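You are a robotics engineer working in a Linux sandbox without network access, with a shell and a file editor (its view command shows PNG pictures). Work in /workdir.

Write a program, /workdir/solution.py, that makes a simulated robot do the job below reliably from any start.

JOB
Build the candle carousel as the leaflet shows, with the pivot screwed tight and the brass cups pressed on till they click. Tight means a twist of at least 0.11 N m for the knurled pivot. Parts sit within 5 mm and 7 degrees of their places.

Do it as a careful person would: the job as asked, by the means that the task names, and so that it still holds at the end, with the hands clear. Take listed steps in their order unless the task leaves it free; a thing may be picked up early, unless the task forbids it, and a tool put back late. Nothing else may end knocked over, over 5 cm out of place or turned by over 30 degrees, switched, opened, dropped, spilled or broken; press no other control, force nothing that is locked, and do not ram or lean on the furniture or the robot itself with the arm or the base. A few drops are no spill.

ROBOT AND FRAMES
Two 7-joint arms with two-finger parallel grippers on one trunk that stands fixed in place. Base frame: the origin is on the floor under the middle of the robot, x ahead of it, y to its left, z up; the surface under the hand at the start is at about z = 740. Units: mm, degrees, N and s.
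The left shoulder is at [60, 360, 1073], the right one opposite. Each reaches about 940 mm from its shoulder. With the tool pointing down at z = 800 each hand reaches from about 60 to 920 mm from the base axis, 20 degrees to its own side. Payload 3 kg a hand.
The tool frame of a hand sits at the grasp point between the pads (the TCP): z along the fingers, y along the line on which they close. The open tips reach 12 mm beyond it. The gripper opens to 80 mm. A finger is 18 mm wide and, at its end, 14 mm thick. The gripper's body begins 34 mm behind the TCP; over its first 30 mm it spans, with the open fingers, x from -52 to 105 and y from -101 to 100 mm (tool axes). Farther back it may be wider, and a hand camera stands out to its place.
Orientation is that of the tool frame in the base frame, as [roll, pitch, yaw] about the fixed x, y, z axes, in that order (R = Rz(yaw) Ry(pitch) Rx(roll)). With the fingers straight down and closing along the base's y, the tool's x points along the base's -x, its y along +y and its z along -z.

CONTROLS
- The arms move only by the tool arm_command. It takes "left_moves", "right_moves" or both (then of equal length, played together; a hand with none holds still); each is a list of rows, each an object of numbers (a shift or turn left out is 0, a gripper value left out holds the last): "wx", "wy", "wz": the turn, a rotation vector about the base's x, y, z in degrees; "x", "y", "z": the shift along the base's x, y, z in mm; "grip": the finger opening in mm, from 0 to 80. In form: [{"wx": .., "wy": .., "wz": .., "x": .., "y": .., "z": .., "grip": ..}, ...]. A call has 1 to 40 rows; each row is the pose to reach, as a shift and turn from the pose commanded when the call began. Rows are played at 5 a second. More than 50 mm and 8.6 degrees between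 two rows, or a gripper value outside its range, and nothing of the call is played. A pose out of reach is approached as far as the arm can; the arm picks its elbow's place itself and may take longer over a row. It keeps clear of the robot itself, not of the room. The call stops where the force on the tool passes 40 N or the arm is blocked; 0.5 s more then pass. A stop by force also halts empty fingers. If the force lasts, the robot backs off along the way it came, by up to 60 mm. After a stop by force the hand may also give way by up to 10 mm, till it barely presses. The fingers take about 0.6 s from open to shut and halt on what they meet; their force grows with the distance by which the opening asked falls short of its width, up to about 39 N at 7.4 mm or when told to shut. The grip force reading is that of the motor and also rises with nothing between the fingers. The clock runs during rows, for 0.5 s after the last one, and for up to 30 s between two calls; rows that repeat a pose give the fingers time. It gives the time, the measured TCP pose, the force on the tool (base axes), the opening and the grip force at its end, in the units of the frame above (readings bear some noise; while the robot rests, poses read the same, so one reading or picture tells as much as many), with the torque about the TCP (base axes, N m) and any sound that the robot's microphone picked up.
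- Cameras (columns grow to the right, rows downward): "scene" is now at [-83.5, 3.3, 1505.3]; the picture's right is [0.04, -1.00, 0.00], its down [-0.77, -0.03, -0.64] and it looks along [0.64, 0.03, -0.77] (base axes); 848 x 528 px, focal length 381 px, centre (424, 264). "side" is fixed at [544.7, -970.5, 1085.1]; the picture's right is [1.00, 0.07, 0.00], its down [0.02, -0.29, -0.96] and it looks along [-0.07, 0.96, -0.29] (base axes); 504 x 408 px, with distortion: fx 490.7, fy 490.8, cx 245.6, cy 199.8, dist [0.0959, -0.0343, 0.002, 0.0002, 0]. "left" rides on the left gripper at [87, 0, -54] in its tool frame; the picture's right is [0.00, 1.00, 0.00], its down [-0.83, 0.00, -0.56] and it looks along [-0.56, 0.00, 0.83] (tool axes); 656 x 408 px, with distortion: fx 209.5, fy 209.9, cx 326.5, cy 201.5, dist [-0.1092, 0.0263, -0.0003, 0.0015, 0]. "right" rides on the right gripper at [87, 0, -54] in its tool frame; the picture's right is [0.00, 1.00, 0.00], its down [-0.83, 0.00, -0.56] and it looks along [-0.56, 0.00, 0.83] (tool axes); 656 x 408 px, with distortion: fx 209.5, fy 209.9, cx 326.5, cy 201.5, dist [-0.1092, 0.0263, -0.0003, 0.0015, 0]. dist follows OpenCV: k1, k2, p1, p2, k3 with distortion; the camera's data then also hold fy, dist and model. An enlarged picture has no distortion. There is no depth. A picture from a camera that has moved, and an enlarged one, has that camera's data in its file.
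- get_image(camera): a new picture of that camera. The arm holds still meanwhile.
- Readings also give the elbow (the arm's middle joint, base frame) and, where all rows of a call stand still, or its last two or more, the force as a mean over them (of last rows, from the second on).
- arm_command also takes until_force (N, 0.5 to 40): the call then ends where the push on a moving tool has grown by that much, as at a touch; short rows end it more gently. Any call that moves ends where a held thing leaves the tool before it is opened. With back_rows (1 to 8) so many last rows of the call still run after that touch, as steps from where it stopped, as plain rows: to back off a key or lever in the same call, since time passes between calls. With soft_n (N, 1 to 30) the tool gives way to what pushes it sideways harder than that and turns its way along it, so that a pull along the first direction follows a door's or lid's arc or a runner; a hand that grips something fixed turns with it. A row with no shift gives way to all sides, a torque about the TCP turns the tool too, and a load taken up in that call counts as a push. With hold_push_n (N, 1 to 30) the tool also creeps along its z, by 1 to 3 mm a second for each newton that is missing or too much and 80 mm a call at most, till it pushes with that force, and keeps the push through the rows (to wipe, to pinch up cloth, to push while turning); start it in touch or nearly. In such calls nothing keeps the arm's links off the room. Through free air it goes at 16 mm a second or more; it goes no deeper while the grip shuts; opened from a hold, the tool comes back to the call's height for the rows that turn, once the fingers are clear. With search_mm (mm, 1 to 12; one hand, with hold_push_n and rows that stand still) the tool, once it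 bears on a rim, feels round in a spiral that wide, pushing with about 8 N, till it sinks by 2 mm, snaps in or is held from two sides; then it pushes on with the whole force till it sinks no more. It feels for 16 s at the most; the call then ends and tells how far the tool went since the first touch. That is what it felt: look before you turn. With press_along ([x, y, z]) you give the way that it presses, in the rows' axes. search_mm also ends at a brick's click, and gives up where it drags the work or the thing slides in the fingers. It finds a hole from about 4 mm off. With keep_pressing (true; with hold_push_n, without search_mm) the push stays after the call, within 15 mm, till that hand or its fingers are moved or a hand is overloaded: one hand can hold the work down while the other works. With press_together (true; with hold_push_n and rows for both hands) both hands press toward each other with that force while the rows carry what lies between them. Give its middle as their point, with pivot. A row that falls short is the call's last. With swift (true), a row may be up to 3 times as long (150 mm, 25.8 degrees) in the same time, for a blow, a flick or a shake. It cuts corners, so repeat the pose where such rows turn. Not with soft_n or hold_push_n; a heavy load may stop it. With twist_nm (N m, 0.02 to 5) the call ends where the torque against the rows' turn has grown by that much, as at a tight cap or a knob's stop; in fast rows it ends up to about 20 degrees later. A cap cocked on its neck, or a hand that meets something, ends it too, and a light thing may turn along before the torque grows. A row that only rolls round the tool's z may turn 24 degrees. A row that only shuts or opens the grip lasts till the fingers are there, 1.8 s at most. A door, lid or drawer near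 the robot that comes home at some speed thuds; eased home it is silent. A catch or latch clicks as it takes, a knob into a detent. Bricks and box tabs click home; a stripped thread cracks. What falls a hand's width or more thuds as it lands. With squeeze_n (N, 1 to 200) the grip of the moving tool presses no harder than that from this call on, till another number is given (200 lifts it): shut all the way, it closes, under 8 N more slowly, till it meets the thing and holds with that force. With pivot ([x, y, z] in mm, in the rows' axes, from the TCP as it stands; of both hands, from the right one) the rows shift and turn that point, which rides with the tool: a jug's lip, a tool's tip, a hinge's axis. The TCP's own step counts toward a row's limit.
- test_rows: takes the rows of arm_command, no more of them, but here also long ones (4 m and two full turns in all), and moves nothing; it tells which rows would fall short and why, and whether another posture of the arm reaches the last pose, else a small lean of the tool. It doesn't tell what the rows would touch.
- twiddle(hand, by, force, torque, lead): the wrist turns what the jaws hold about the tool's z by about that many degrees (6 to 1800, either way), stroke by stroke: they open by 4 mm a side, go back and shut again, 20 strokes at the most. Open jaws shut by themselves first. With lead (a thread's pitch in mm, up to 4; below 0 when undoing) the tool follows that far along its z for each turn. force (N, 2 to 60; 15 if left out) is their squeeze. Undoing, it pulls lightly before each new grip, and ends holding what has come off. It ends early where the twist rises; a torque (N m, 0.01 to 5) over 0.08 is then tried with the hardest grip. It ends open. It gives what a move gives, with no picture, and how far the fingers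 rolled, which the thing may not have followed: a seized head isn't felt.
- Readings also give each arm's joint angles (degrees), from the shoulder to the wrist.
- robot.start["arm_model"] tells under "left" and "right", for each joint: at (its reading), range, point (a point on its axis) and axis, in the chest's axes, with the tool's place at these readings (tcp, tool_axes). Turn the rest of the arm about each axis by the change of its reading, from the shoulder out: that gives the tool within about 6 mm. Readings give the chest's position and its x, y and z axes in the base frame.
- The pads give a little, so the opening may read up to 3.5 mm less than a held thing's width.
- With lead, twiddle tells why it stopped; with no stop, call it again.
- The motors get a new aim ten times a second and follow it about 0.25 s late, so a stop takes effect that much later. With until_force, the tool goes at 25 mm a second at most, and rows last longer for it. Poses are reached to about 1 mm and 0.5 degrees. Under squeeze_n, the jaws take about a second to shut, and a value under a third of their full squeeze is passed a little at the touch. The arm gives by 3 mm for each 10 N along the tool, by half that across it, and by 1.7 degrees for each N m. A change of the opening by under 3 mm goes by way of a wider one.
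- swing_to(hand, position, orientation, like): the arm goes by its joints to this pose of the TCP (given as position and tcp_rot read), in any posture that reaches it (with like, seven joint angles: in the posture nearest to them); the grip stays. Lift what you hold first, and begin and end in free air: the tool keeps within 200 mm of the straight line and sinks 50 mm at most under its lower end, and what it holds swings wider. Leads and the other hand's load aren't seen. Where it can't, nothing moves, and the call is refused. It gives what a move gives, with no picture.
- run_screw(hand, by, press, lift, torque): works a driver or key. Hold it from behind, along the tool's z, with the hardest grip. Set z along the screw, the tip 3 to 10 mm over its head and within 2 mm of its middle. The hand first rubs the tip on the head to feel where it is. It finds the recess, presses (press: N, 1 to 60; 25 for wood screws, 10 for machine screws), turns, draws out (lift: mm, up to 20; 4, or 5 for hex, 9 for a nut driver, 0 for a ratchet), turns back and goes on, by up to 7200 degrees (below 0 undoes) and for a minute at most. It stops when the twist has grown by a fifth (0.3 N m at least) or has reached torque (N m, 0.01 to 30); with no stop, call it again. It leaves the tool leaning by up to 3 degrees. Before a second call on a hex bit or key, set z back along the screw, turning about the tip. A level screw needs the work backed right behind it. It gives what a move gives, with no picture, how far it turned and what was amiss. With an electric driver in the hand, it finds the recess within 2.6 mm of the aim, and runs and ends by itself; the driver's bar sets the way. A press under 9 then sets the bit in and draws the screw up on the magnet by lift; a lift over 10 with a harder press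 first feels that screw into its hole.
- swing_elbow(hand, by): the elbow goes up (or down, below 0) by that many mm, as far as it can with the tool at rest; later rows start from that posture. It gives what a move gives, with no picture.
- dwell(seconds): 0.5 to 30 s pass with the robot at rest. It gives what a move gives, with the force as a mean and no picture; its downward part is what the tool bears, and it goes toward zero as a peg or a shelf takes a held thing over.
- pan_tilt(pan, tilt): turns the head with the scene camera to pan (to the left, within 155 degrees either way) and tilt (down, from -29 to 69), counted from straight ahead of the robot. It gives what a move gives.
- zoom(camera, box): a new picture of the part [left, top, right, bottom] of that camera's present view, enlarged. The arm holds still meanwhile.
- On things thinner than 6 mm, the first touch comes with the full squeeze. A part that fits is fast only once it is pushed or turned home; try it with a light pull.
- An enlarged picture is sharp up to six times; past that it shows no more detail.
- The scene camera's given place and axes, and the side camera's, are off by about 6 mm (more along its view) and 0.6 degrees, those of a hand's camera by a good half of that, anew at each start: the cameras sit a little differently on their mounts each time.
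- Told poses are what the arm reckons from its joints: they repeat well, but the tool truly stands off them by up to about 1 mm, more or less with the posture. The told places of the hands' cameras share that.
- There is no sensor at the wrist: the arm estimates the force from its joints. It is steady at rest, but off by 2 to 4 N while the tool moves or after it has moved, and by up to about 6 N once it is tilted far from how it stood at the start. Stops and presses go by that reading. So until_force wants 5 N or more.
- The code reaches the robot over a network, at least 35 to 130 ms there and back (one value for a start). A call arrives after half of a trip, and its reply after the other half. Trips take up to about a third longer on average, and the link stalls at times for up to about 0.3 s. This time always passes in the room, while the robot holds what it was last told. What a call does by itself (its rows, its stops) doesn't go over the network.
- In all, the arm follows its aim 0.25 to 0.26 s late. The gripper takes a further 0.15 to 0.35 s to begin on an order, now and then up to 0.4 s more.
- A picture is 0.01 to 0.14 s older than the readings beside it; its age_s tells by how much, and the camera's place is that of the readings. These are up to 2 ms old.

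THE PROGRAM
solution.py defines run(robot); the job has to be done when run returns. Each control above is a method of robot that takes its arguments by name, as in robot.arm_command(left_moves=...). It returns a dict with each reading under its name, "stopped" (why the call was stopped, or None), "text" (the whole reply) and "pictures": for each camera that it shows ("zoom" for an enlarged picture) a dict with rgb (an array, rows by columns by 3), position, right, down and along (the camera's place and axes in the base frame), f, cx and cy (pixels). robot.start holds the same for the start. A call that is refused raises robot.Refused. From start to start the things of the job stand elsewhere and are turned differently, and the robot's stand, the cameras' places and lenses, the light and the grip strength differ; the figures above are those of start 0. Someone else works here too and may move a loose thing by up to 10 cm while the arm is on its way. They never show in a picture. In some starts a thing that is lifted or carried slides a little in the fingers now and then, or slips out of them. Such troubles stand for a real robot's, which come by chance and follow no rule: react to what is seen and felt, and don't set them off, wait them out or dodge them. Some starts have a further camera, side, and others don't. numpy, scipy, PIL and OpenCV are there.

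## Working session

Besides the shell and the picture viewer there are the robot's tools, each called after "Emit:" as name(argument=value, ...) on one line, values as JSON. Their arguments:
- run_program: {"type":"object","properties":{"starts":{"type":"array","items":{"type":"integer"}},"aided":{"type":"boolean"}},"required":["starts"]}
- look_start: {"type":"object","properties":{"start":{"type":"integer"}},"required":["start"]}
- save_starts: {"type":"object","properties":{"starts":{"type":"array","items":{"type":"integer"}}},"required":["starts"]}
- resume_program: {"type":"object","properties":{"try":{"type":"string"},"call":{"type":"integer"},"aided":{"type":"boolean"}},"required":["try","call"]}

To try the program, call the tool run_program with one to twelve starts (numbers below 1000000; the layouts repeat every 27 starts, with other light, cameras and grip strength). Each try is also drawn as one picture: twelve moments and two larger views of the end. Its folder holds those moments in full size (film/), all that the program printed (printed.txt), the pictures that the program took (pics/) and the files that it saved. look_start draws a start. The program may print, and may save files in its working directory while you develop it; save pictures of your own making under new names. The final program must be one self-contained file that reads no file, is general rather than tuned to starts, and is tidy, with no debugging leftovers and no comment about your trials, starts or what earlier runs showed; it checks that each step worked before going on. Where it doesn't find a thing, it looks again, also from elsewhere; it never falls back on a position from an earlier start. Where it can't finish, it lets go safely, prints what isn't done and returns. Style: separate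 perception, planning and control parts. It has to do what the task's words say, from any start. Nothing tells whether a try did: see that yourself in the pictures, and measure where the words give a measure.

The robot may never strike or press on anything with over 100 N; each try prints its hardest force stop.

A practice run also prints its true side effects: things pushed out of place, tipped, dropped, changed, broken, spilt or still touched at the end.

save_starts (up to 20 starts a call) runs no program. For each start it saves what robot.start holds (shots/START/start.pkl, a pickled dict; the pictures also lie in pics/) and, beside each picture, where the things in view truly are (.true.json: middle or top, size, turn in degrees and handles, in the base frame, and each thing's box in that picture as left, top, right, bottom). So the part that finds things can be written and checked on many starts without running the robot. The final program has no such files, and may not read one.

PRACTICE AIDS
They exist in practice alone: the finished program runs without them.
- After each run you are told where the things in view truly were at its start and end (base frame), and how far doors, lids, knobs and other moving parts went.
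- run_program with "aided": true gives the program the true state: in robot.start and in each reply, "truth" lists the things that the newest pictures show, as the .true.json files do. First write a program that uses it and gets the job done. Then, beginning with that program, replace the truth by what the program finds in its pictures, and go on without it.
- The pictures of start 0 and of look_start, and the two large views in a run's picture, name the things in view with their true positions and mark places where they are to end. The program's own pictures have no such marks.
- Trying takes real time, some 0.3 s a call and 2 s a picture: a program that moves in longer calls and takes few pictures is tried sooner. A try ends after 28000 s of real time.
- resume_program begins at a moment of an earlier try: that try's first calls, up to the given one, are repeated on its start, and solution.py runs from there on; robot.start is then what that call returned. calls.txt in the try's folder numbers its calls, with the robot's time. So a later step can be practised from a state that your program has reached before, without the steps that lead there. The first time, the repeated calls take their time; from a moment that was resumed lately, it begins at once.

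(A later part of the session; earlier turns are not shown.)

```bash
cd /workdir/dev/src; cat i_job.py
```

```text
# ======================================================================================
# The job
# ======================================================================================

THREAD_START = 4.0    # how high the pivot stands on the stud before it is screwed down
NUDGES = [(0, 0), (0, 0), (1.2, 0), (-1.2, 0), (0, 1.2), (0, -1.2), (2.4, 0), (-2.4, 0)]


class Builder:
    """Builds the carousel step by step."""

    def __init__(self, robot):
        self.rig = Rig(robot)
        self.arms = list(self.rig.arms.values())
        self.eyes = self.scene = self.planner = None
        self.bound_for_seat = False   # else the part in hand is to be laid down and taken anew
        self.tight = False

    # ---- the leaflet's steps

    def build(self):
        self.prepare()
        self.fill(PIVOT)
        self.persist(self.run_pivot_down)
        self.persist(self.tighten_pivot)
        for kind in (CUP, TEALIGHT, TURNTABLE, CACTUS, HUB, VANE):
            self.fill(kind)

    def undone(self):
        if not self.scene:
            return ["the whole carousel"]
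        counts = {kind.name: sum(not seat.filled for seat in self.scene.seats_of(kind)) for kind in KINDS}
        return [f"{count} x {name}" for name, count in counts.items() if count] + ["tightening the pivot"] * (not self.tight)

    def persist(self, step, tries=5):
        """Does a step, and after a mishap does it again."""
        for left in reversed(range(tries)):
            try:
                return step()
            except Mishap as mishap:
                if not left:
                    raise
                print(f"trying again: {mishap}")

    def prepare(self):
        """Clears the view, finds the base, tunes the cameras on it and takes stock of the parts."""
        for arm in self.arms:
            arm.glide(shift(max(0, arm.rest[2, 3] - 150 - arm.aim[2, 3]) * Z) @ arm.aim, grip=80)
            arm.play(sweep(arm, arm.aim, arm.rest))
        self.eyes = Eyes(self.rig)
        self.scene = self.eyes.scene
        self.planner = Planner(self.arms, self.scene)
        for arm in self.arms:
            heights = iter(range(200, 300, 20))
            self.persist(lambda: self.calibrate(arm, next(heights)))
            self.park(arm)
        self.eyes.calibrate_head()
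        self.eyes.find_leaflet()
        self.search(KINDS)

    def calibrate(self, arm, height):
        self.view_from_above(arm, self.scene.base.pose[:3, 3], height)
        self.eyes.calibrate_hand(arm)

    def fill(self, kind):
        """Brings a part of this kind to each of its seats."""
        seats = self.scene.seats_of(kind)
        for _ in range(4 * len(seats) + 4):
            free = [seat for seat in seats if not seat.filled]
            if not free:
                return
            self.persist(lambda: self.move_part(kind, free), 8)
        raise Mishap(f"not every {kind.name} could be brought to its seat")

    def move_part(self, kind, seats):
        arm = next((arm for arm in self.arms if arm.load), None) or self.fetch(kind, seats)
        self.check_load(arm)
        self.eyes.measure_load(arm)
        holds = [inverse(arm.load.pose)]
        put = self.planner.puts(arm, dict.fromkeys(seats, 0), holds)[0].best
        if not (put.body and self.bound_for_seat):
            put = self.planner.puts(arm, self.planner.free_spots(kind), holds)[0].best
        if not put.body:
            raise Mishap(f"there is no place for the {kind.name} as it is held")
        with self.watching(put.pose):
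            (self.insert if isinstance(put.body, Seat) else self.lay_down)(arm, put)

    @contextlib.contextmanager
    def watching(self, pose):
        """Makes the planner shun a pose of the tool if the work there goes wrong."""
        try:
            yield
        except Mishap:
            self.planner.shunned.append(pose)
            raise

    # ---- getting about

    def travel(self, arm, goal, opening=None, rest=3):
        """Takes the hand over everything to a pose, with the other arm out of the way."""
        for other in self.arms:
            if other is not arm and goal is not arm.rest:
                self.park(other)
        rows = self.planner.route(arm, goal, opening or arm.opening)
        if not rows:
            raise Mishap(f"the {arm.side} hand has no free way")
        arm.play(rows + [goal] * rest, opening)

    def park(self, arm):
        if max(gap(arm.aim, arm.rest)) > 5:
            self.travel(arm, arm.rest, rest=0)

    def view_from_above(self, arm, point, height):
        """Holds the hand's camera over a point, looking out from the shoulder."""
        shoulder = arm.kinematics.shoulder
        bearing, distance = heading(point - shoulder), norm((point - shoulder)[:2])
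        place = moved(turn(bearing * Z), (np.clip(distance - 20, 260, 720), 0, 0)) + (*shoulder[:2], point[2] + height)
        self.travel(arm, grasp(place, bearing), 80, rest=4)

    def search(self, kinds):
        """Looks for missing parts: with the scene camera, then with the hands over each part of the table."""
        for arm in self.arms:
            self.park(arm)
        for cell in (*self.eyes.survey()[:4], *self.eyes.cells()):
            if all(self.scene.missing(kind) <= 0 for kind in kinds):
                return
            arm = min(self.arms, key=lambda arm: norm(arm.kinematics.shoulder - cell))
            with contextlib.suppress(Mishap):
                self.view_from_above(arm, cell, 280)
                self.eyes.inspect(arm.side, cell, 0.75 * Eyes.CELL)

    # ---- taking a part

    def fetch(self, kind, seats):
        """Takes a loose part of this kind, after a last look from close by. Returns the arm that holds it."""
        scene, studied = self.scene, None
        if not scene.loose_of(kind):
            self.search([kind])
        for _ in range(8):
            parts = [studied] if studied else scene.loose_of(kind)
            if not parts:
                raise Mishap(f"no {kind.name} is to be seen")
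            if kind is CACTUS and not studied:
                self.offer_hole(parts, seats)
            move = self.planner.next_move(parts, seats)
            if not move:
                self.look_closer(parts)
                studied = None
                continue
            arm, pick = move.arm, move.pick
            distance, angle = gap(arm.aim, backed(pick.pose))
            with self.watching(pick.pose):
                if studied and distance < 35 and angle < 25:
                    self.take(move)
                    return arm
                self.travel(arm, backed(pick.pose), kind.width + PICK_GAP)
            studied = self.find_again(arm, pick.body)
        raise Mishap(f"no {kind.name} can be grasped")

    def find_again(self, arm, part):
        """The part as the hand's camera shows it now, there or close by; or None."""
        place = part.centre
        for radius in (75, 150):
            self.eyes.inspect(arm.side, place, radius)
            near = [other for other in self.scene.loose_of(part.shape) if norm(other.centre - place) < 25]
            if near:
                part = min(near, key=lambda other: norm(other.centre - place))
                self.eyes.study(arm.side, part)
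                return part
        return None

    def look_closer(self, parts):
        """Looks afresh at parts for which no grasp was found."""
        for part in parts:
            arm = min(self.arms, key=lambda arm: norm(arm.kinematics.shoulder - part.centre))
            self.view_from_above(arm, part.centre, 170)
            if part in self.scene.loose:
                self.scene.loose.remove(part)
            self.find_again(arm, part)

    def take(self, move):
        arm, pose, part = move.arm, move.pick.pose, move.pick.body
        kind = part.shape
        try:
            arm.play(steps(arm.aim, backed(pose, 45), 20, 6) + steps(backed(pose, 45), backed(pose, 22), 12, 6))
            arm.glide(pose, 25, rest=1, until_force=12)
            arm.grip(0, squeeze_n=200)
            arm.load = Body(kind, inverse(move.hold))
            if not arm.holding:
                raise Mishap(f"the fingers missed the {kind.name}")
        except Mishap:
            self.let_go(arm, kind.width + PICK_GAP)
            self.find_again(arm, part)
            raise
        self.scene.loose.remove(part)
        self.bound_for_seat = isinstance(move.put.body, Seat)
        arm.play([shift(z * Z) @ pose for z in (3, 8, 15, 24, 35, 45, 45, 45)])

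    def check_load(self, arm):
        """If the part has left the fingers, looks where it went."""
        if not arm.holding:
            name, arm.load = arm.load.shape.name, None
            arm.glide(shift(40 * Z) @ arm.aim, rest=4)
            self.eyes.inspect(arm.side, arm.pose[:3, 3], 150)
            raise Mishap(f"the {name} slipped out of the fingers")

    def let_go(self, arm, opening):
        arm.load = None
        arm.grip(opening)
        arm.play([backed(arm.aim, distance) for distance in (5, 14, 26, 40, HOVER, HOVER, HOVER)])

    # ---- setting a part down

    def lay_down(self, arm, put):
        """Lays the load on a free spot, to be taken again with another grasp or by the other arm."""
        kind = arm.load.shape
        self.travel(arm, shift(30 * Z) @ put.pose, rest=0)
        arm.glide(shift(5 * Z) @ put.pose, 50, until_force=12)
        self.lower(arm, put.pose, (2.5, 0.5, -1), 0.8)
        part = Body(kind, arm.pose @ arm.load.pose)
        self.let_go(arm, kind.width + 2 * PICK_GAP)
        self.scene.loose.append(part)
        self.find_again(arm, part)

    def insert(self, arm, put):
        """Lines the load up with its seat by sight, lowers it by feel, lets go and checks that it sits."""
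        seat, kind = put.body, arm.load.shape
        above = shift((kind.depth + 7) * Z)
        self.travel(arm, shift((kind.depth + 22) * Z) @ put.pose)
        for nudge in NUDGES:
            for _ in range(4):
                self.check_load(arm)
                self.eyes.measure_load(arm)
                self.eyes.measure_holders(arm, seat.holder)
                goal = nearest_likeness(seat, arm.pose @ arm.load.pose) @ inverse(arm.load.pose)
                goal = shift(moved(turn(heading(goal[:3, 1]) * Z), (nudge[1], nudge[0], 0))) @ goal
                if max(gap(put.pose, goal)) > 9:
                    raise Mishap(f"the {kind.name} or its seat has moved")
                distance, angle = gap(arm.aim, above @ goal)
                arm.glide(above @ goal, 40, rest=2)
                if distance < 3 and angle < 2:
                    break
            if self.push_home(arm, kind, goal):
                break
            arm.glide(above @ goal, 30, rest=2)
        else:
            raise Mishap(f"the {kind.name} doesn't go onto its seat")
        part = Body(kind, arm.pose @ arm.load.pose)
        self.let_go(arm, kind.width + PUT_GAP)
        seat.filled = True
        if not self.sits(arm, seat, THREAD_START * (kind is PIVOT)):
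            seat.filled = False
            self.scene.loose.append(part)
            self.find_again(arm, part)
            raise Mishap(f"the {kind.name} doesn't sit right")
        print(f"a {kind.name} is in place")

    def sits(self, arm, seat, proud=0.0):
        """Whether a part is seen on its seat: from where the hand is, or else from above."""
        self.eyes.measure_holders(arm, seat.holder)
        if self.eyes.confirm(arm.side, seat, proud):
            return True
        self.view_from_above(arm, seat.pose[:3, 3], 200)
        self.eyes.measure_holders(arm, seat.holder)
        return self.eyes.confirm(arm.side, seat, proud)

    def push_home(self, arm, kind, goal):
        """Lowers the load onto its seat. Returns whether it got there; for a cup, whether it clicked."""
        if kind is CUP:
            return self.lower(arm, goal, [kind.depth + 1, *np.arange(3, -11, -2.0)], 11, "snap")
        end = THREAD_START if kind is PIVOT else 0
        heights = [kind.depth + 1, kind.depth - 1.5, *np.arange(kind.depth - 4, end + 2, -7), end + 1, end - 1, end - 2.5]
        self.lower(arm, goal, heights, 1.8)
        return arm.pose[2, 3] - goal[2, 3] < end + 2.2

    @staticmethod
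    def lower(arm, goal, heights, lag, sound=None):
        """Steps down through heights over a goal till the arm is held back by `lag` mm or a sound is heard.

        The push is then eased off. Returns whether the sound was heard.
        """
        heard = False
        for height in heights:
            text = arm.glide(shift(height * Z) @ goal, 15, rest=1)["text"]
            heard = any(line.startswith("heard") and sound in line for line in text.split("\n") if sound)
            if heard or arm.pose[2, 3] - arm.aim[2, 3] > lag:
                break
        held_back = arm.pose[2, 3] - arm.aim[2, 3]
        if held_back > 0.6:
            arm.glide(shift((held_back - 0.3) * Z) @ arm.aim, 20)
        return heard

    # ---- turning seated parts

    def take_hold(self, seat, grasps, width, angle):
        """Puts open fingers round a seated part. Returns the arm and as much of the angle as it can turn."""
        for share in (1, 1 / 2, 1 / 4):
            plan = self.planner.turning(seat, grasps, width, share * angle)
            if plan:
                break
        else:
            raise Mishap(f"no hand can turn the {seat.shape.name}")
        arm, pose = plan
        with self.watching(pose):
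            self.travel(arm, backed(pose), width + PICK_GAP)
            before = seat.pose[:3, 3]
            self.eyes.measure_holders(arm, seat)
            pose = shift(seat.pose[:3, 3] - before) @ pose
            arm.glide(backed(pose, 45), 60)
            arm.glide(pose, 25, rest=1, until_force=12)
        return arm, share * angle

    def run_pivot_down(self):
        """Twirls the pivot by its needle, so lightly that the needle slips once the knob is down."""
        pivot = self.scene.seats_of(PIVOT)[0]
        arm, angle = self.take_hold(pivot, PIVOT.grasps[:1], PIVOT.width, -240)
        start = arm.aim
        for _ in range(int(np.ceil(5 * 360 / -angle))):
            arm.grip(0, squeeze_n=15)
            arm.circle(start[:3, 3], angle, 20, sink=1)
            arm.grip(PIVOT.width + PICK_GAP)
            arm.circle(start[:3, 3], -angle, 20, sink=-1)
        self.let_go(arm, 40)
        if not self.sits(arm, pivot, -1.0):
            raise Mishap("the pivot hasn't run down its thread")

    def tighten_pivot(self):
        """Turns the knurled knob till the whole base turns with it on the mat, or the wrist feels as much.

        That takes about twice the twist asked for, and it shows more surely than the wrist's torque does.
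        """
        pivot, base = self.scene.seats_of(PIVOT)[0], self.scene.base
        for _ in range(8):
            arm, angle = self.take_hold(pivot, KNOB_GRASPS, KNOB_WIDTH, -60)
            try:
                arm.grip(0, squeeze_n=200)
                self.eyes.measure_holders(arm, base)
                before, twists = base.pose, [arm.twist] * 4
                for _ in range(int(-angle / 2.5)):
                    arm.circle(before[:3, 3], -2.5, 1.5)
                    self.eyes.measure_holders(arm, base)
                    twists.append(arm.twist)
                    if heading((inverse(before) @ base.pose)[:3, 0]) < -2 or np.median(twists[-4:]) > twists[0] + 0.35:
                        self.tight = True
                        print("the pivot is tight")
                        return
            finally:
                self.let_go(arm, KNOB_WIDTH + PICK_GAP)
        raise Mishap("the pivot doesn't get tight")

    def offer_hole(self, parts, seats):
        """Turns the turntable on by a hole if that brings a free one within better reach."""
        turntable = self.scene.seats_of(TURNTABLE)[0]
        offset, costs = turntable.offset, {}
        for angle in (0, 120, -120):
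            turntable.offset = offset @ turn(angle * Z)
            move = self.planner.cheapest(parts, dict.fromkeys(seats, 0))
            costs[angle] = move.cost + abs(angle) / 120 if move else np.inf
        turntable.offset = offset
        left = min(costs, key=costs.get)
        while left:
            arm, angle = self.take_hold(turntable, TURNTABLE.grasps, TURNTABLE.width, left)
            start = arm.aim
            try:
                arm.grip(0, squeeze_n=20)
                arm.circle(moved(turntable.pose, 140 * Z), angle, 7)
            finally:
                turntable.offset = turntable.offset @ turn(turn_of(arm.aim @ inverse(start))[2] * Z)
                self.let_go(arm, TURNTABLE.width + PICK_GAP)
            self.eyes.measure_holders(arm, turntable)
            left -= angle

    # ---- the end

    def withdraw(self):
        """Lays down what a hand still holds and takes both hands clear."""
        for arm in self.arms if self.planner else ():
            with contextlib.suppress(Mishap):
                if arm.holding:
                    put = self.planner.puts(arm, self.planner.free_spots(arm.load.shape), [inverse(arm.load.pose)])[0].best
                    if put.body:
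                        self.lay_down(arm, put)
            with contextlib.suppress(Mishap):
                self.persist(lambda: self.park(arm), 2)


def run(robot):
    builder = Builder(robot)
    try:
        builder.build()
    except Mishap as mishap:
        print(f"giving up: {mishap}")
    builder.withdraw()
    undone = builder.undone()
    print("not done: " + ", ".join(undone) if undone else "the carousel is built")
```

Emit:
run_program(starts=[0,3], aided=true)

```text
start 0: the program ran to its end; ended at 1025 s after 721 calls; force stops 0; side effects: none; picture: runs/020_start0/film.png
truly, at the start (base frame, mm): carousel turntable middle [629.0, 271.0, 823.0], turned 89.0 degrees; wooden cactus figure middle [718.0, -319.0, 766.0], turned 122.0 degrees; wooden cactus figure middle [537.0, -305.0, 775.0], turned -7.0 degrees; wooden cactus figure middle [658.0, -150.0, 783.0], turned 128.0 degrees; round pink tealight middle [450.0, -197.0, 757.0], turned -55.0 degrees; round pink tealight middle [680.0, -377.0, 757.0], turned 76.0 degrees; round pink tealight middle [568.0, -262.0, 757.0], turned -89.0 degrees; round pink tealight middle [587.0, -354.0, 757.0], turned -26.0 degrees; vane hub middle [518.0, 240.0, 757.0], turned -90.0 degrees; pink vane middle [418.0, 392.0, 771.0], turned 90.0 degrees; pink vane middle [470.0, 392.0, 771.0], turned 90.0 degrees; pink vane middle [522.0, 392.0, 771.0], turned 90.0 degrees; pink vane middle [574.0, 392.0, 771.0], turned 90.0 degrees; pink vane middle [626.0, 392.0, 771.0], turned 90.0 degrees; pink vane middle [739.0, 360.0, 747.0], turned -109.0 degrees; knurled pivot middle [454.0, 291.0, 788.0], turned 131.0 degrees
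truly, at the end (base frame, mm): carousel turntable middle [585.0, 39.0, 857.0], turned 146.0 degrees; wooden cactus figure middle [620.0, 37.0, 809.0], turned -165.0 degrees; wooden cactus figure middle [565.0, 10.0, 809.0], turned -13.0 degrees; wooden cactus figure middle [570.0, 71.0, 809.0], turned -21.0 degrees; round pink tealight middle [531.0, 103.0, 786.0], turned -40.0 degrees; round pink tealight middle [522.0, -15.0, 786.0], turned 122.0 degrees; round pink tealight middle [639.0, -24.0, 786.0], turned -60.0 degrees; round pink tealight middle [648.0, 93.0, 786.0], turned 19.0 degrees; vane hub middle [585.0, 39.0, 919.0], turned -96.0 degrees; pink vane middle [579.0, -27.0, 926.0], turned -96.0 degrees; pink vane middle [639.0, 0.0, 926.0], turned -36.0 degrees; pink vane middle [532.0, 78.0, 926.0], turned 144.0 degrees; pink vane middle [645.0, 66.0, 926.0], turned 24.0 degrees; pink vane middle [592.0, 104.0, 926.0], turned 84.0 degrees; pink vane middle [525.0, 12.0, 926.0], turned -156.0 degrees; knurled pivot middle [585.0, 39.0, 806.0], turned 111.0 degrees
208 the pivot is tight
1025 the carousel is built
real 1793 cpu 206

start 3: the program ran to its end; ended at 663 s after 456 calls; force stops 1, the hardest at 40 N; side effects: none; picture: runs/020_start3/film.png
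truly, at the start (base frame, mm): carousel turntable middle [533.0, 290.0, 823.0], turned -90.0 degrees; wooden cactus figure middle [570.0, -337.0, 775.0], turned 7.0 degrees; wooden cactus figure middle [660.0, -211.0, 766.0], turned -127.0 degrees; wooden cactus figure middle [263.0, -203.0, 766.0], turned 24.0 degrees; round pink tealight middle [741.0, -231.0, 748.0], turned 94.0 degrees; round pink tealight middle [292.0, -148.0, 757.0], turned 31.0 degrees; round pink tealight middle [284.0, -255.0, 756.0], turned 159.0 degrees; round pink tealight middle [437.0, -259.0, 757.0], turned -44.0 degrees; vane hub middle [418.0, 290.0, 757.0], turned -90.0 degrees; pink vane middle [363.0, 512.0, 751.0], turned -113.0 degrees; pink vane middle [677.0, 364.0, 746.0], turned 9.0 degrees; pink vane middle [422.0, 442.0, 771.0], turned 90.0 degrees; pink vane middle [474.0, 442.0, 771.0], turned 90.0 degrees; pink vane middle [597.0, 445.0, 751.0], turned -20.0 degrees; pink vane middle [326.0, 312.0, 755.0], turned -108.0 degrees; knurled pivot middle [264.0, 25.0, 779.0], turned -114.0 degrees
truly, at the end (base frame, mm): carousel turntable middle [481.0, 89.0, 857.0], turned -98.0 degrees; wooden cactus figure middle [468.0, 121.0, 809.0], turned 92.0 degrees; wooden cactus figure middle [516.0, 84.0, 809.0], turned -54.0 degrees; wooden cactus figure middle [263.0, -203.0, 766.0], turned 24.0 degrees; round pink tealight middle [414.0, 41.0, 786.0], turned 110.0 degrees; round pink tealight middle [549.0, 138.0, 786.0], turned 106.0 degrees; round pink tealight middle [433.0, 156.0, 786.0], turned 159.0 degrees; round pink tealight middle [530.0, 22.0, 786.0], turned 0.0 degrees; vane hub middle [418.0, 290.0, 757.0], turned -90.0 degrees; pink vane middle [363.0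, 512.0, 751.0], turned -113.0 degrees; pink vane middle [677.0, 364.0, 746.0], turned 9.0 degrees; pink vane middle [422.0, 442.0, 771.0], turned 90.0 degrees; pink vane middle [474.0, 442.0, 771.0], turned 90.0 degrees; pink vane middle [597.0, 444.0, 751.0], turned -21.0 degrees; pink vane middle [326.0, 312.0, 755.0], turned -108.0 degrees; knurled pivot middle [481.0, 89.0, 806.0], turned -94.0 degrees
205 the pivot is tight
374 trying again: the right arm stopped: stopped in row 20 (right hand): the force on the tool passed its limit at 40 N (the readings are from after the s
461 trying again: the left arm stopped: out of reach
462 trying again: the left arm stopped: out of reach
463 trying again: the left arm stopped: out of reach
466 trying again: the left arm stopped: out of reach
588 trying again: the right arm stopped: out of reach
612 trying again: the right arm stopped: out of reach
649 trying again: no cactus is to be seen
653 trying again: the right arm stopped: out of reach
654 trying again: the right arm stopped: out of reach
656 trying again: the right arm stopped: out of reach
657 trying again: the right arm stopped: out of reach
658 trying again: the right arm stopped: out of reach
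659 trying again: the right arm stopped: out of reach
660 giving up: the right arm stopped: out of reach
662 trying again: the right arm stopped: out of reach
663 not done: 1 x hub, 1 x cactus, 6 x vane
real 1189 cpu 111
```

```bash
cd /workdir/dev/src; cat b_kit.py f_plan.py g_ctrl.py
```

```text
# ======================================================================================
# Shapes of the kit, its tray and the robot. A part's z points up when it is built in,
# and its origin is the point that comes to rest on its seat.
# ======================================================================================

TABLE_LEVEL, BASE_HEIGHT, TRAY_HEIGHT = 740.0, 18.0, 9.0
PEGS = ring(83, 0, 4, first=45)
FIGURE_HOLES = ring(35, 9, 3)
VANE_HOLES = ring(19, 16, 6, first=30)
RACK_HOLES = np.array([(-165 + 52 * i, 305.3, 3.6) for i in range(6)], float)
STANDS = np.array([(75, -190 - 70 * i, -2) for i in range(3)], float)
DOWN = frame(np.diag([-1.0, 1, -1]))
PAD_MIDDLE = 3.25
ROUND = 15


def grasp(point, yaw=0, pitch=0, depth=PAD_MIDDLE):
    """The tool's pose that has `point` between the pads; a positive pitch lifts the camera's side."""
    return shift(point) @ turn(yaw * Z) @ turn(pitch * Y) @ DOWN @ shift(-depth * Z)


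@dataclass(eq=False)
class Kind(Shape):
    """A part of the kit."""
    name: str
    solids: list
    marks: list
    colour: str     # the material by which it is spotted
    rests: list     # (roll, pitch) in which it may lie, and how likely that is
    repeat: int     # it is the same again after this turn about its z
    width: float    # between the pads
    grasps: list    # (the tool's pose in the part's frame, how much less that grasp is liked)
    depth: float    # how far it sinks into its seat or onto it

    def __post_init__(self):
        super().__init__(self.name, self.solids, self.marks)


def vane_blade():
    outline = [(34.2, 6), (86.1, 21.95), (95, 16.95), (98, 0)]
    plate = [(x, side * y, z) for x, y in outline for side in (1, -1) for z in (-0.85, 0.85)]
    return Solid(moved(shift(VANE_AXIS) @ turn(28 * X), plate), "pink")


def hub_marks(z, normal):
    squares = [ring(8.1 / np.sqrt(2), z, 4, hole[:2], heading(hole) + 45) for hole in VANE_HOLES]
    return [Mark(points, normal, "walnut") for points in squares + [ring(5.1, z, 24)]]


def top_grasps(height, yaws=(0,)):
    """Grasps across the axis. A pitched pad's corner reaches lower, so it holds a little higher up."""
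    return [(grasp((height + min(abs(pitch), 30) / 18) * Z, yaw, pitch), abs(pitch) / 50)
            for yaw in yaws for pitch in PITCHES]


BASE = Shape("base", [lathe([(108.5, -BASE_HEIGHT), (109.9, -16.5), (109.9, -3), (106.9, 0)], "walnut", sides=96),
                      lathe([(3, 0), (3, 10.5), (1.9, 11.6)], "steel", sides=16)]
             + [lathe([(2.9, 0), (2.9, 4.2), (1.6, 5.5)], "brass", peg[:2], 16) for peg in PEGS])
TRAY = Shape("tray", [box((-195, 125), (-430, 430), (-BASE_HEIGHT - TRAY_HEIGHT, -BASE_HEIGHT), "pine")])
TABLE = Shape("table", [box((-240, 570), (-650, 650), (-90, -BASE_HEIGHT - TRAY_HEIGHT))])
WALL = Shape("wall", [box((-900, 900), (650, 900), (-500, 1200))])
RACK = Shape("rack", [box((-180, 110), (293.5, 341), (-BASE_HEIGHT, 3.6), "white")],
             [Mark(ring(5, hole[2], 4, hole[:2], 45), Z, "white") for hole in RACK_HOLES])
STAND = Shape("stand", [lathe([(13, -16), (13, -0.7), (12.3, 0)], "white")], [Mark(ring(3.55, 0, 16), Z, "white")])
LEAFLET = Shape("leaflet", [Solid([(x + back, y, z) for x, z in ((0, 0), (140, 262))
                                   for y in (-210, 210) for back in (0, 3)], "white"),
                            Solid([(x, y, z) for x, z in ((4, 0), (144, 262), (200, 0)) for y in (-150, 150)])])

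PITCHES = 0, 12, -12, 24, -24, 36, -33, 48, 60
VANE_AXIS = 4.25 * Z

CUP = Kind(
    "cup", [lathe([(12, 0), (12, 7.2)], "brass", sides=24), lathe([(20.95, 7.1), (23.2, 17.4), (22.6, 18)], "brass")],
    [Mark(ring(21.2, 17.8, 40), Z, "brass"), Mark(ring(19.65, 11, 40), Z, "brass", hole=False, sunk=7)],
    colour="brass", rests=[(0, 0, 1), (17, 0, 0.95), (35, 0, 0.9), (180, 0, 0.7), (78, 0, 0.6)], repeat=ROUND,
    width=46.4, grasps=top_grasps(16), depth=5.5)
PIVOT = Kind(
    "pivot", [lathe([(12, 0), (12.9, 2), (12.9, 14), (12, 16)], "brass", sides=24),
              lathe([(3, 16), (3, 71), (0.5, 78)], "steel", sides=16)], [],
    colour="brass", rests=[(0, 0, 1), (90, 0, 0.8), (101, 0, 0.8), (62, 0, 0.7), (20, 0, 0.7)], repeat=ROUND,
    width=6, grasps=[(grasp(48.5 * Z), 0)] + [(grasp(height * Z, 0, pitch, depth), 0.3 + abs(pitch) / 50 + depth / 20)
                                              for height in (50, 40, 32) for pitch in (*PITCHES[1:], 72, 78, 84)
                                              for depth in (3, 8)],
    depth=11.6)
TEALIGHT = Kind(
    "tealight", [lathe([(18, 0), (18.9, 1), (18.9, 15.7)], "tin")],
    [Mark(ring(18.7, 15.8, 32), Z, "pink", hole=False), Mark(ring(17.6, 0, 32), -Z, "pink", hole=False)],
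    colour="pink", rests=[(0, 0, 1), (14, 0, 0.95), (28, 0, 0.9), (90, 0, 0.7)], repeat=ROUND,
    width=37.8, grasps=top_grasps(18), depth=7)
TURNTABLE = Kind(
    "turntable", [lathe([(49.3, 0), (50, 0.7), (50, 8.2), (49.3, 9)], "pine", sides=64),
                  lathe([(7.9, 9), (7.9, 124)], "pine", sides=24),
                  lathe([(7.9, 123.6), (10.9, 127.5), (10.9, 128)], "pine", sides=24),
                  lathe([(3.95, 128), (3.95, 146.8), (2.7, 148)], "pine", sides=16)],
    [Mark(ring(3.4, 8.1, 16, hole[:2]), Z, "pine") for hole in FIGURE_HOLES],
    colour="pine", rests=[(0, 0, 1), (108, 0, 0.8)], repeat=120,
    width=8, grasps=top_grasps(140, range(0, 120, 20)), depth=62)
CACTUS = Kind(
    "cactus", [lathe([(2, -8), (3, -7), (3, 0)], "pine", sides=16),
               lathe([(7.35, 0), (9.45, 12.2)], "clay", sides=24),
               lathe([(6.9, 12), (8.25, 18), (8.25, 36.7), (6.3, 42), (1, 43.5)], "green", sides=20)], [],
    colour="green", rests=[(0, 0, 1), (92, 0, 0.95), (15, 0, 0.8), (72, 0, 0.8), (108, 0, 0.8), (50, 0, 0.75)],
    repeat=ROUND,
    width=16.5, grasps=[(grasp(30 * Z, 0, pitch, depth), abs(pitch + 38) / 80 + depth / 20)
                        for pitch in (-33, -39, -46, -53, -60, -20, 0, 30, 58, 70, 78) for depth in (3, 7)],
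    depth=8)
HUB = Kind(
    "hub", [lathe([(27.2, 0), (28, 0.8), (28, 15.2), (27.2, 16)], "walnut", sides=48)],
    hub_marks(16, Z) + hub_marks(0, -Z),
    colour="walnut", rests=[(0, 0, 1), (14, 0, 0.95), (30, 0, 0.9), (90, 0, 0.7)], repeat=60,
    width=56, grasps=top_grasps(12.5, range(0, 60, 15)), depth=20)
VANE = Kind(
    "vane", [box((-2.8, 2.8), (-2.8, 2.8), (-14, 0), "pink"),
             box((-4.8, 36.8), (-3.9, 3.9), (0, 8.5), "pink"), vane_blade()], [],
    colour="pink", rests=[(-31, 9, 1), (0, 4, 0.95), (-55, 0, 0.95), (-88, -9, 0.95), (150, 2, 0.9), (95, -9, 0.9)],
    repeat=360,
    width=7.8, grasps=[(turn(roll * X, VANE_AXIS) @ grasp((x, 0, z), yaw, pitch),
                        abs(pitch) / 50 + (22 - x) / 30 + (z - 8) ** 2 / 12 + abs(roll) / 30)
                       for roll in (0, 90, -90) for x, z in ((22, 8), (22, 9.75), (22, 11.5), (13, 9.75))
                       for yaw in (0, 180) for pitch in PITCHES],
    depth=14)
KNOB_WIDTH = 26
KNOB_GRASPS = [(grasp(14 * Z, 0, pitch), abs(pitch - 36) / 10) for pitch in (36, 35, 38)]
KINDS = TURNTABLE, HUB, CUP, PIVOT, CACTUS, TEALIGHT, VANE


def finger(side, opening):
    """One finger's pad, tip, slant and root, in the tool frame."""
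    def piece(stuff, *levels):
        return Solid([(sign * half, side * (opening / 2 + y), z)
                      for z, half, *ys in levels for y in ys for sign in (1, -1)], stuff)
    tip = (-5.5, 8.7), (8.6, 8.7), (10.7, 7.5), (12, 5)
    return [piece("rubber", *[(*level, 0.05, 9.2) for level in tip]),
            piece("grey", *[(*level, 9.2, 14.4) for level in tip]),
            piece("grey", (-5.5, 8.7, 7.65, 15.65), (-22.5, 10.35, 17.55, 25.3)),
            piece("grey", (-22.5, 10.35, 17.55, 25.3), (-42, 10.35, 17.55, 25.3)),
            piece(None, (-19.5, 10.5, 14.5, 20.5), (-31, 10.5, 8, 20.5), (-42, 10.5, 8, 20.5))]


HAND_BODY = [
    Solid([(sx * x, sy * y, z) for z, x, y in ((-35, 17, 96), (-42, 21, 102), (-75, 27, 103), (-122, 32, 103))
           for sx in (1, -1) for sy in (1, -1)]),
    box((-52, -27), (-17, 17), (-82, -47)),
    Solid([(x, y, z + dz) for x, z in ((20, -97), (94, -65)) for y in (-6, 6) for dz in (-8, 8)]),
    Solid(moved(shift((94.3, 0, -64.8)) @ turn(-34 * Y), list(itertools.product((-13, 13), repeat=3)))),
    Solid(moved(turn(-55 * Z), list(itertools.product((30, 92), (-22, 22), (-142, -107))))),
    lathe([(45, -107), (45, -260)], sides=12)]
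LIMB = Shape("limb", [lathe([(40, -65), (72, -25), (72, 125), (40, 165)], sides=10)])


@functools.lru_cache(maxsize=64)
def hand_shape(opening):
    return Shape("hand", finger(1, opening) + finger(-1, opening) + HAND_BODY)
# ======================================================================================
# Planning: grasps and routes
# ======================================================================================

HOVER = 55.0          # how far back along its fingers the hand looks before it closes in
PICK_GAP, PUT_GAP = 11.0, 7.0   # by how much the fingers open wider than the part


@functools.lru_cache(maxsize=64)
def hand_cloud(opening):
    """Points on the hand, and the distance that each has to keep."""
    solids = hand_shape(opening).solids
    spacings, margins = [4, 4, 5, 6, 6] * 2 + [12] * len(HAND_BODY), [0.5, 0.5, 2, 3, 3] * 2 + [5] * len(HAND_BODY)
    clouds = [solid.cloud(spacing) for solid, spacing in zip(solids, spacings)]
    return np.vstack(clouds), np.repeat(margins, [len(cloud) for cloud in clouds])


def likenesses(body):
    """The poses in which a part is the same as it is now."""
    kind, pose = body.shape, body.pose
    if kind is HUB and pose[2, 2] < 0:
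        pose = pose @ turn(180 * X, kind.centre)
    if kind.repeat == ROUND:
        pose = shift(pose[:3, 3]) @ turn(swing(Z, pose[:3, 2]))
    return np.array([pose @ turn(yaw * Z) for yaw in range(0, 360, kind.repeat)])


def nearest_likeness(body, pose):
    """The pose in which a part is the same as it is now, and turned most like `pose`."""
    relative = inverse(body.pose) @ pose
    yaw = heading((relative[0, 0] + relative[1, 1], relative[1, 0] - relative[0, 1]))
    return body.pose @ turn((yaw if body.shape.repeat == ROUND else yaw - wrap(yaw, body.shape.repeat)) * Z)


def backed(pose, distance=HOVER):
    return pose @ shift(-distance * Z)


@dataclass(eq=False)
class Reach:
    """A pose of the tool at a part or at its goal."""
    body: Body
    pose: np.ndarray
    cost: float
    joints: np.ndarray = None


@dataclass(eq=False)
class Move:
    """How one arm takes a part to a goal; `hold` is the tool's pose in the part's frame."""
    arm: object
    pick: Reach
    put: Reach
    hold: np.ndarray
    cost: float


class Choice:
    """Reaches to choose from. Their surroundings are checked only when the best one is asked for."""

    def __init__(self, reaches, crowding):
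        self.reaches = sorted((reach for reach in reaches if reach.cost < np.inf), key=lambda reach: reach.cost)
        self.crowding = crowding
        self.bound = self.reaches[0].cost if self.reaches else np.inf

    def best(self):
        best = Reach(None, None, np.inf)
        for reach in self.reaches:
            if reach.cost > best.cost - 0.1:
                break
            cost = reach.cost + self.crowding(reach)
            if cost < best.cost:
                best = Reach(reach.body, reach.pose, cost)
        return best


class Planner:
    """Chooses arms, grasps and routes for what the scene holds."""
    EASY = 6.0   # the cost up to which no other way is looked for

    def __init__(self, arms, scene):
        self.arms, self.scene = arms, scene
        self.shunned = []   # tool poses at which something went wrong

    def clearances(self, arm, poses, joints, opening, obstacles, enough, load=None):
        """How near the arm comes to each obstacle in these poses."""
        points, margins = hand_cloud(round(opening))
        if load:
            points = np.vstack([points, moved(load.pose, load.shape.cloud)])
            margins = np.pad(margins, (0, len(points) - len(margins)))
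        spine = arm.kinematics.spine(joints)[:, 4:].reshape(-1, 3)
        points = np.vstack([moved(pose, points) for pose in poses] + [spine])
        margins = np.r_[np.tile(margins, len(poses)), np.full(len(spine), 68)]
        low, high = (points - margins[:, None]).min(0), (points + margins[:, None]).max(0)
        for body in obstacles:
            if norm(np.clip(body.centre, low, high) - body.centre) < body.shape.radius + enough:
                yield body.clearance(points, margins, enough)

    def crowding(self, arm, poses, joints, opening, obstacles):
        """A cost for passing close by things, inf for touching one."""
        cost = 0.0
        for clearance in self.clearances(arm, poses, joints, opening, obstacles, 6.0):
            if clearance < 0:
                return np.inf
            cost += (1 - clearance / 6) ** 2
        return cost

    def price(self, arm, reaches):
        """Adds the arm's strain to each reach's cost. The pose that the hand is lined up for is cheaper."""
        if not reaches:
            return
        poses = np.array([reach.pose for reach in reaches])
        joints, costs = arm.kinematics.inverse(poses)
        costs += abs(joints[:, 6] - arm.joints[6]) / 700 + (1 + poses[:, 2, 2]) ** 2
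        costs += ((poses[:, 1, 3] - arm.kinematics.shoulder[1]) / 600) ** 4

        def like(pose, mm):
            return (norm(poses[:, :3, 3] - pose[:3, 3], axis=1) < mm) & ((poses[:, :3, :3] * pose[:3, :3]).sum((1, 2)) > 2.9)
        costs += 0.7 * ~like(backed(arm.aim, -HOVER), 30) + sum(1.5 * like(pose, 15) for pose in self.shunned)
        for reach, angles, cost in zip(reaches, joints, costs):
            reach.joints, reach.cost = angles, reach.cost + cost

    def choices(self, arm, groups, opening, rise, but=()):
        """A choice for each group of reaches. The hand comes along its fingers and leaves upward, or the reverse."""
        obstacles = self.scene.obstacles(but)

        def crowding(reach):
            poses = [shift(z * Z) @ reach.pose for z in rise] + [backed(reach.pose, d) for d in (20, HOVER)]
            return self.crowding(arm, poses, reach.joints[None], opening, obstacles)
        self.price(arm, [reach for group in groups for reach in group])
        return [Choice(group, crowding) for group in groups]

    def picks(self, arm, part):
        """For each grasp, where the hand may take the part. A vane's square arm rolls straight between the pads."""
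        kind, poses = part.shape, likenesses(part)
        rolls = (0, 12, -12, 23, -23, 32, -32, 40, -40) if kind is VANE else (0,)
        burden = self.burden(part)
        groups = [[Reach(part, pose, burden + (roll / 33) ** 4 + abs(roll) / 100)
                   for roll in rolls for pose in poses @ (turn(roll * X, VANE_AXIS) @ hold)
                   if pose[2, 2] < -0.3 and abs(pose[2, 1]) < 0.5] for hold, _ in kind.grasps]
        return self.choices(arm, groups, kind.width + PICK_GAP, (0, 25))

    def puts(self, arm, goals, holds, but=()):
        """For each hold, where the hand may set the part down. `goals` gives each goal's cost."""
        poses = {goal: likenesses(goal) for goal in goals}
        groups = [[Reach(goal, pose, cost) for goal, cost in goals.items() for pose in poses[goal] @ hold
                   if pose[2, 2] < 0] for hold in holds]
        kind = next(iter(goals)).shape
        return self.choices(arm, groups, kind.width + PUT_GAP, (1.5, kind.depth + 12), but)

    def burden(self, part):
        """A cost for other parts that lie on this one."""
        cloud = moved(part.pose, part.shape.cloud)
        path = np.vstack([cloud + z * Z for z in (5, 10, 15, 20, 30)])
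        return 3 * sum(other.clearance(path, np.zeros(len(path)), 1) < 0.5 for other in self.scene.loose if other is not part)

    def cheapest(self, parts, goals):
        """The best move of one of these parts to one of these goals, or None."""
        grasps, options = parts[0].shape.grasps, []
        for arm in self.arms:
            puts = self.puts(arm, goals, [hold for hold, _ in grasps], parts if len(parts) == 1 else ())
            for part in parts:
                options += [(dislike + pick.bound + put.bound, arm, pick, put, hold, dislike)
                            for (hold, dislike), pick, put in zip(grasps, self.picks(arm, part), puts)]
        moves = []
        for bound, arm, pick, put, hold, dislike in sorted(options, key=lambda option: option[0]):
            if bound >= min([np.inf] + [move.cost for move in moves]) - 0.15 * len(moves):
                break
            if pick.best.body and put.best.body:
                moves.append(Move(arm, pick.best, put.best, hold, dislike + pick.best.cost + put.best.cost))
        return min(moves, key=lambda move: move.cost, default=None)

    def next_move(self, parts, seats, patience=3.0):
        """The best move to a seat, or else to a free spot from where the part can be taken better."""
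        direct = self.cheapest(parts, dict.fromkeys(seats, 0))
        if direct and direct.cost < self.EASY:
            return direct
        aside = self.cheapest(parts, self.free_spots(parts[0].shape))
        return aside if aside and not (direct and direct.cost < aside.cost + patience) else direct

    def free_spots(self, kind):
        """Places on the tray, within both arms' reach, where a part can be laid down; each with a cost."""
        scene, spots = self.scene, []
        for x, y in itertools.product(range(-150, 91, 30), range(-360, 361, 30)):
            spot = moved(scene.origin, (x, y, -BASE_HEIGHT))
            room = min(body.clearance(spot + np.outer((5, 15), Z), np.zeros(2), 90) for body in scene.things())
            ranges = np.array([norm((spot - arm.kinematics.shoulder)[:2]) for arm in self.arms])
            if room > kind.half[:2].max() + 10:
                spots.append(((1 - room / 90) + np.clip(abs(ranges - 500) - 200, 0, None).sum() / 40, spot))
        chosen = []
        for cost, spot in sorted(spots, key=lambda entry: entry[0]):
            if len(chosen) < 3 and all(norm(spot - other) > 80 for _, other in chosen):
                chosen.append((cost, spot))
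        lies = [(np.eye(4), 0.5, 0)]
        if kind is VANE:
            lies = [(turn(yaw * Z) @ turn(9 * Y) @ turn(roll * X), drop, abs(roll + 10) / 40 + drop / 5)
                    for yaw in range(0, 360, 60) for roll, drop in ((-10, 0.5), (0, 0.5), (-58, 10), (-64, 4), (-70, 1))]
        goals = {}
        for (cost, spot), (lie, drop, dislike) in itertools.product(chosen, lies):
            goal = Body(kind, shift(spot) @ lie @ shift(-kind.centre))
            goal.pose = shift((drop - scene.height(goal)) * Z) @ goal.pose
            goals[goal] = cost + dislike
        return goals

    def turning(self, seat, grasps, width, angle):
        """An arm and a hold with which a seated part can be turned by an angle, or None."""
        options, obstacles = [], self.scene.obstacles()
        arc = np.array([turn(share * angle * Z, seat.pose[:3, 3]) for share in np.linspace(0, 1, 6)])
        starts = [(pose @ hold, dislike) for pose in likenesses(seat) for hold, dislike in grasps]
        for arm in self.arms:
            joints, strains = arm.kinematics.inverse(np.vstack([arc @ start for start, _ in starts]))
            options += [(dislike + strain.max(), arm, start, angles)
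                        for (start, dislike), angles, strain in zip(starts, joints.reshape(-1, 6, 7), strains.reshape(-1, 6))
                        if strain.max() < np.inf and abs(np.diff(angles, axis=0)).max() < 90]
        best, least = None, np.inf
        for cost, arm, start, angles in sorted(options, key=lambda option: option[0]):
            if cost > least - 0.5:
                break
            cost += self.crowding(arm, [*(arc @ start), backed(start)], angles, width + PUT_GAP, obstacles)
            cost += sum(1.5 * (max(gap(start, pose)) < 20) for pose in self.shunned)
            if cost < least:
                best, least = (arm, start), cost
        return best

    def route(self, arm, goal, opening):
        """Rows that take the hand up, round the shoulder and down to a goal, as low as is safe; or None."""
        obstacles = self.scene.obstacles() + [Body(hand_shape(80), other.pose) for other in self.arms if other is not arm]
        best, most = None, -np.inf
        for level in np.arange(min(arm.aim[2, 3], goal[2, 3]), 1290, 30):
            across = sweep(arm, *(shift(max(0, level - pose[2, 3]) * Z) @ pose for pose in (arm.aim, goal)))
            joints, strains = arm.kinematics.inverse(across)
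            room = min(self.clearances(arm, across, joints, max(opening, arm.opening), obstacles, 25, arm.load), default=25)
            room -= 20 * np.isinf(strains[1:]).any()
            if room > most + 1:
                best, most = steps(arm.aim, across[0], 35, 8) + across + steps(across[-1], goal, 30, 8), room
            if room >= 25:
                break
        return best if most > -10 else None


def sweep(arm, start, goal):
    """Rows from start to goal round the shoulder, with the wrist turning the way that its range allows."""
    shoulder = arm.kinematics.shoulder
    leans, yaws = lean_and_yaw(np.array([start, goal]))
    first, last = (np.r_[lean, yaw, heading(pose[:3, 3] - shoulder), norm((pose[:3, 3] - shoulder)[:2]), pose[2, 3]]
                   for lean, yaw, pose in zip(leans, yaws, (start, goal)))
    wanted = arm.kinematics.inverse([goal])[0][0, 6] - arm.joints[6] + last[4] - first[4]
    last[3] = first[3] + wanted + wrap(last[3] - first[3] - wanted)

    def pose(values):
        yaw, bearing, radius, z = values[3:]
        place = moved(turn(bearing * Z), (radius, 0, 0)) + (*shoulder[:2], z)
        return shift(place) @ turn(values[:3]) @ turn(yaw * Z) @ DOWN
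    samples = [pose(values) for values in np.linspace(first, last, 13)]
    longest = np.max([gap(a, b) for a, b in zip(samples, samples[1:])], axis=0)
    return [pose(values) for values in np.linspace(first, last, int(12 * (longest / (42, 8)).max()) + 2)]
# ======================================================================================
# Control: the arms and the cameras
# ======================================================================================

SIDES = "left", "right"
ROW_SECONDS = 0.2


class Mishap(Exception):
    """A step didn't go as planned; it may be tried again."""


class Arm:
    """One arm: its readings, the pose that it was last told, its load and its moves."""

    def __init__(self, rig, side):
        self.rig, self.side = rig, side
        reading = rig.reading
        chest = frame(np.array(reading["chest axes"]).T, reading["chest position"])
        self.kinematics = Kinematics(reading["arm_model"][side], chest)
        self.rest = shift(self.kinematics.shoulder + (320, 0, 170)) @ DOWN
        self.aim = self.pose
        self.load = None   # the part between the fingers, with its pose in the tool frame

    @property
    def pose(self):
        return tool_pose(self.rig.reading, self.side)

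    @property
    def opening(self):
        return self.rig.reading[self.side + "_grip_width"]

    @property
    def twist(self):
        """The torque on the tool about the upright."""
        return self.rig.reading[self.side + "_torque"][2]

    @property
    def joints(self):
        return np.array(self.rig.reading[self.side + "_joint angles"])

    @property
    def holding(self):
        return self.load is not None and abs(self.opening - self.load.shape.width) < 4

    def bodies(self):
        """The hand and the limbs, as they hide things from a camera."""
        spine = self.kinematics.spine(self.joints[None])[0]
        return [Body(hand_shape(round(self.opening)), self.pose)] + [
            Body(LIMB, shift(a) @ turn(swing(Z, b - a))) for a, b in zip(spine, spine[1:])]

    def rows(self, poses, grip):
        rows = []
        for pose in poses:
            values = np.r_[pose[:3, 3] - self.aim[:3, 3], turn_of(pose @ inverse(self.aim))]
            rows.append(dict(zip(("x", "y", "z", "wx", "wy", "wz"), values.round(3).tolist())))
            if grip is not None:
                rows[-1]["grip"] = float(np.clip(grip, 0, 80))
        return {self.side + "_moves": rows}

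    def play(self, poses, grip=None, **options):
        """Plays one row for each pose and returns the last reply."""
        for first in range(0, len(poses), 40):
            part = poses[first:first + 40]
            reply = self.rig.call("arm_command", **self.rows(part, grip), **options)
            if reply["stopped"] or "out of reach" in reply["text"]:
                self.aim = self.pose
                raise Mishap(f"the {self.side} arm stopped: {reply['stopped'] or 'out of reach'}")
            self.aim = part[-1]
        return reply

    def glide(self, pose, speed=150, rest=0, **options):
        """Goes straight to a pose at so many mm a second, and stays there for `rest` rows."""
        degrees = min(8.0, 1 + speed / 15)
        return self.play(steps(self.aim, pose, speed * ROW_SECONDS, degrees) + [pose] * rest, **options)

    def grip(self, opening, **options):
        self.play([self.aim], opening, **options)

    def circle(self, centre, angle, degrees, sink=0.0):
        """Turns the hand about the upright through a point, by so many degrees a row."""
        shares = np.linspace(0, 1, int(np.ceil(abs(angle) / degrees)) + 1)[1:]
        return self.play([shift(-share * sink * Z) @ turn(share * angle * Z, centre) @ self.aim for share in shares])


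class Rig:
    """The robot with its two arms and its cameras."""

    def __init__(self, robot):
        self.robot = robot
        self.reading = {key: value for key, value in robot.start.items() if key != "pictures"}
        self.arms = {side: Arm(self, side) for side in SIDES}
        self.lenses = {name: robot.start["pictures"][name] for name in ("scene", *SIDES)}
        self.mounts = {side: inverse(arm.pose) @ told_pose(self.lenses[side]) for side, arm in self.arms.items()}
        self.corrections = {name: np.eye(4) for name in self.lenses}
        self.balances = {name: np.ones(3) for name in self.lenses}

    def call(self, name, **arguments):
        try:
            reply = getattr(self.robot, name)(**arguments)
        except self.robot.Refused as refusal:
            raise Mishap(f"{name} was refused: {refusal}") from refusal
        self.reading.update({key: value for key, value in reply.items() if key in self.reading})
        return reply

    def turn_head(self, pan, tilt):
        self.call("pan_tilt", pan=pan, tilt=tilt)
        self.lenses["scene"] = self.call("get_image", camera="scene")["pictures"]["scene"]

    def camera_pose(self, name):
        told = self.arms[name].pose @ self.mounts[name] if name in SIDES else told_pose(self.lenses[name])
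        return told @ self.corrections[name]

    def look(self, name, points):
        """An enlarged view that holds the points, as far as the camera faces them."""
        lens = self.lenses[name]
        q = moved(inverse(self.camera_pose(name)), points)
        q[:, 2] = np.maximum(q[:, 2], 0.45 * norm(q[:, :2], axis=1))
        matrix = np.array([[lens["f"], 0, lens["cx"]], [0, lens.get("fy", lens["f"]), lens["cy"]], [0, 0, 1]])
        distortion = np.array(lens.get("dist", np.zeros(5)), float)
        pixels = cv2.projectPoints(q, np.zeros(3), np.zeros(3), matrix, distortion)[0][:, 0]
        size = np.array(lens["rgb"].shape[1::-1])
        low, high = np.clip(pixels.min(0), 0, size), np.clip(pixels.max(0), 0, size)
        half = np.minimum(np.maximum((high - low) / 2 + 7, size / 12), size / 2)
        middle = np.clip((low + high) / 2, half, size - half)
        reply = self.call("zoom", camera=name, box=np.r_[middle - half, middle + half].round(1).tolist())
        picture = reply["pictures"]["zoom"]
        screens = self.arms[name].bodies()[:1] if name in SIDES else sum((arm.bodies() for arm in self.arms.values()), [])
        if name in SIDES:
            screens[0].shape = Shape("fingers and palm", screens[0].shape.solids[:1 - len(HAND_BODY)])
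        return View(picture, Standpoint(told_pose(picture) @ self.corrections[name]), self.balances[name], screens)
```

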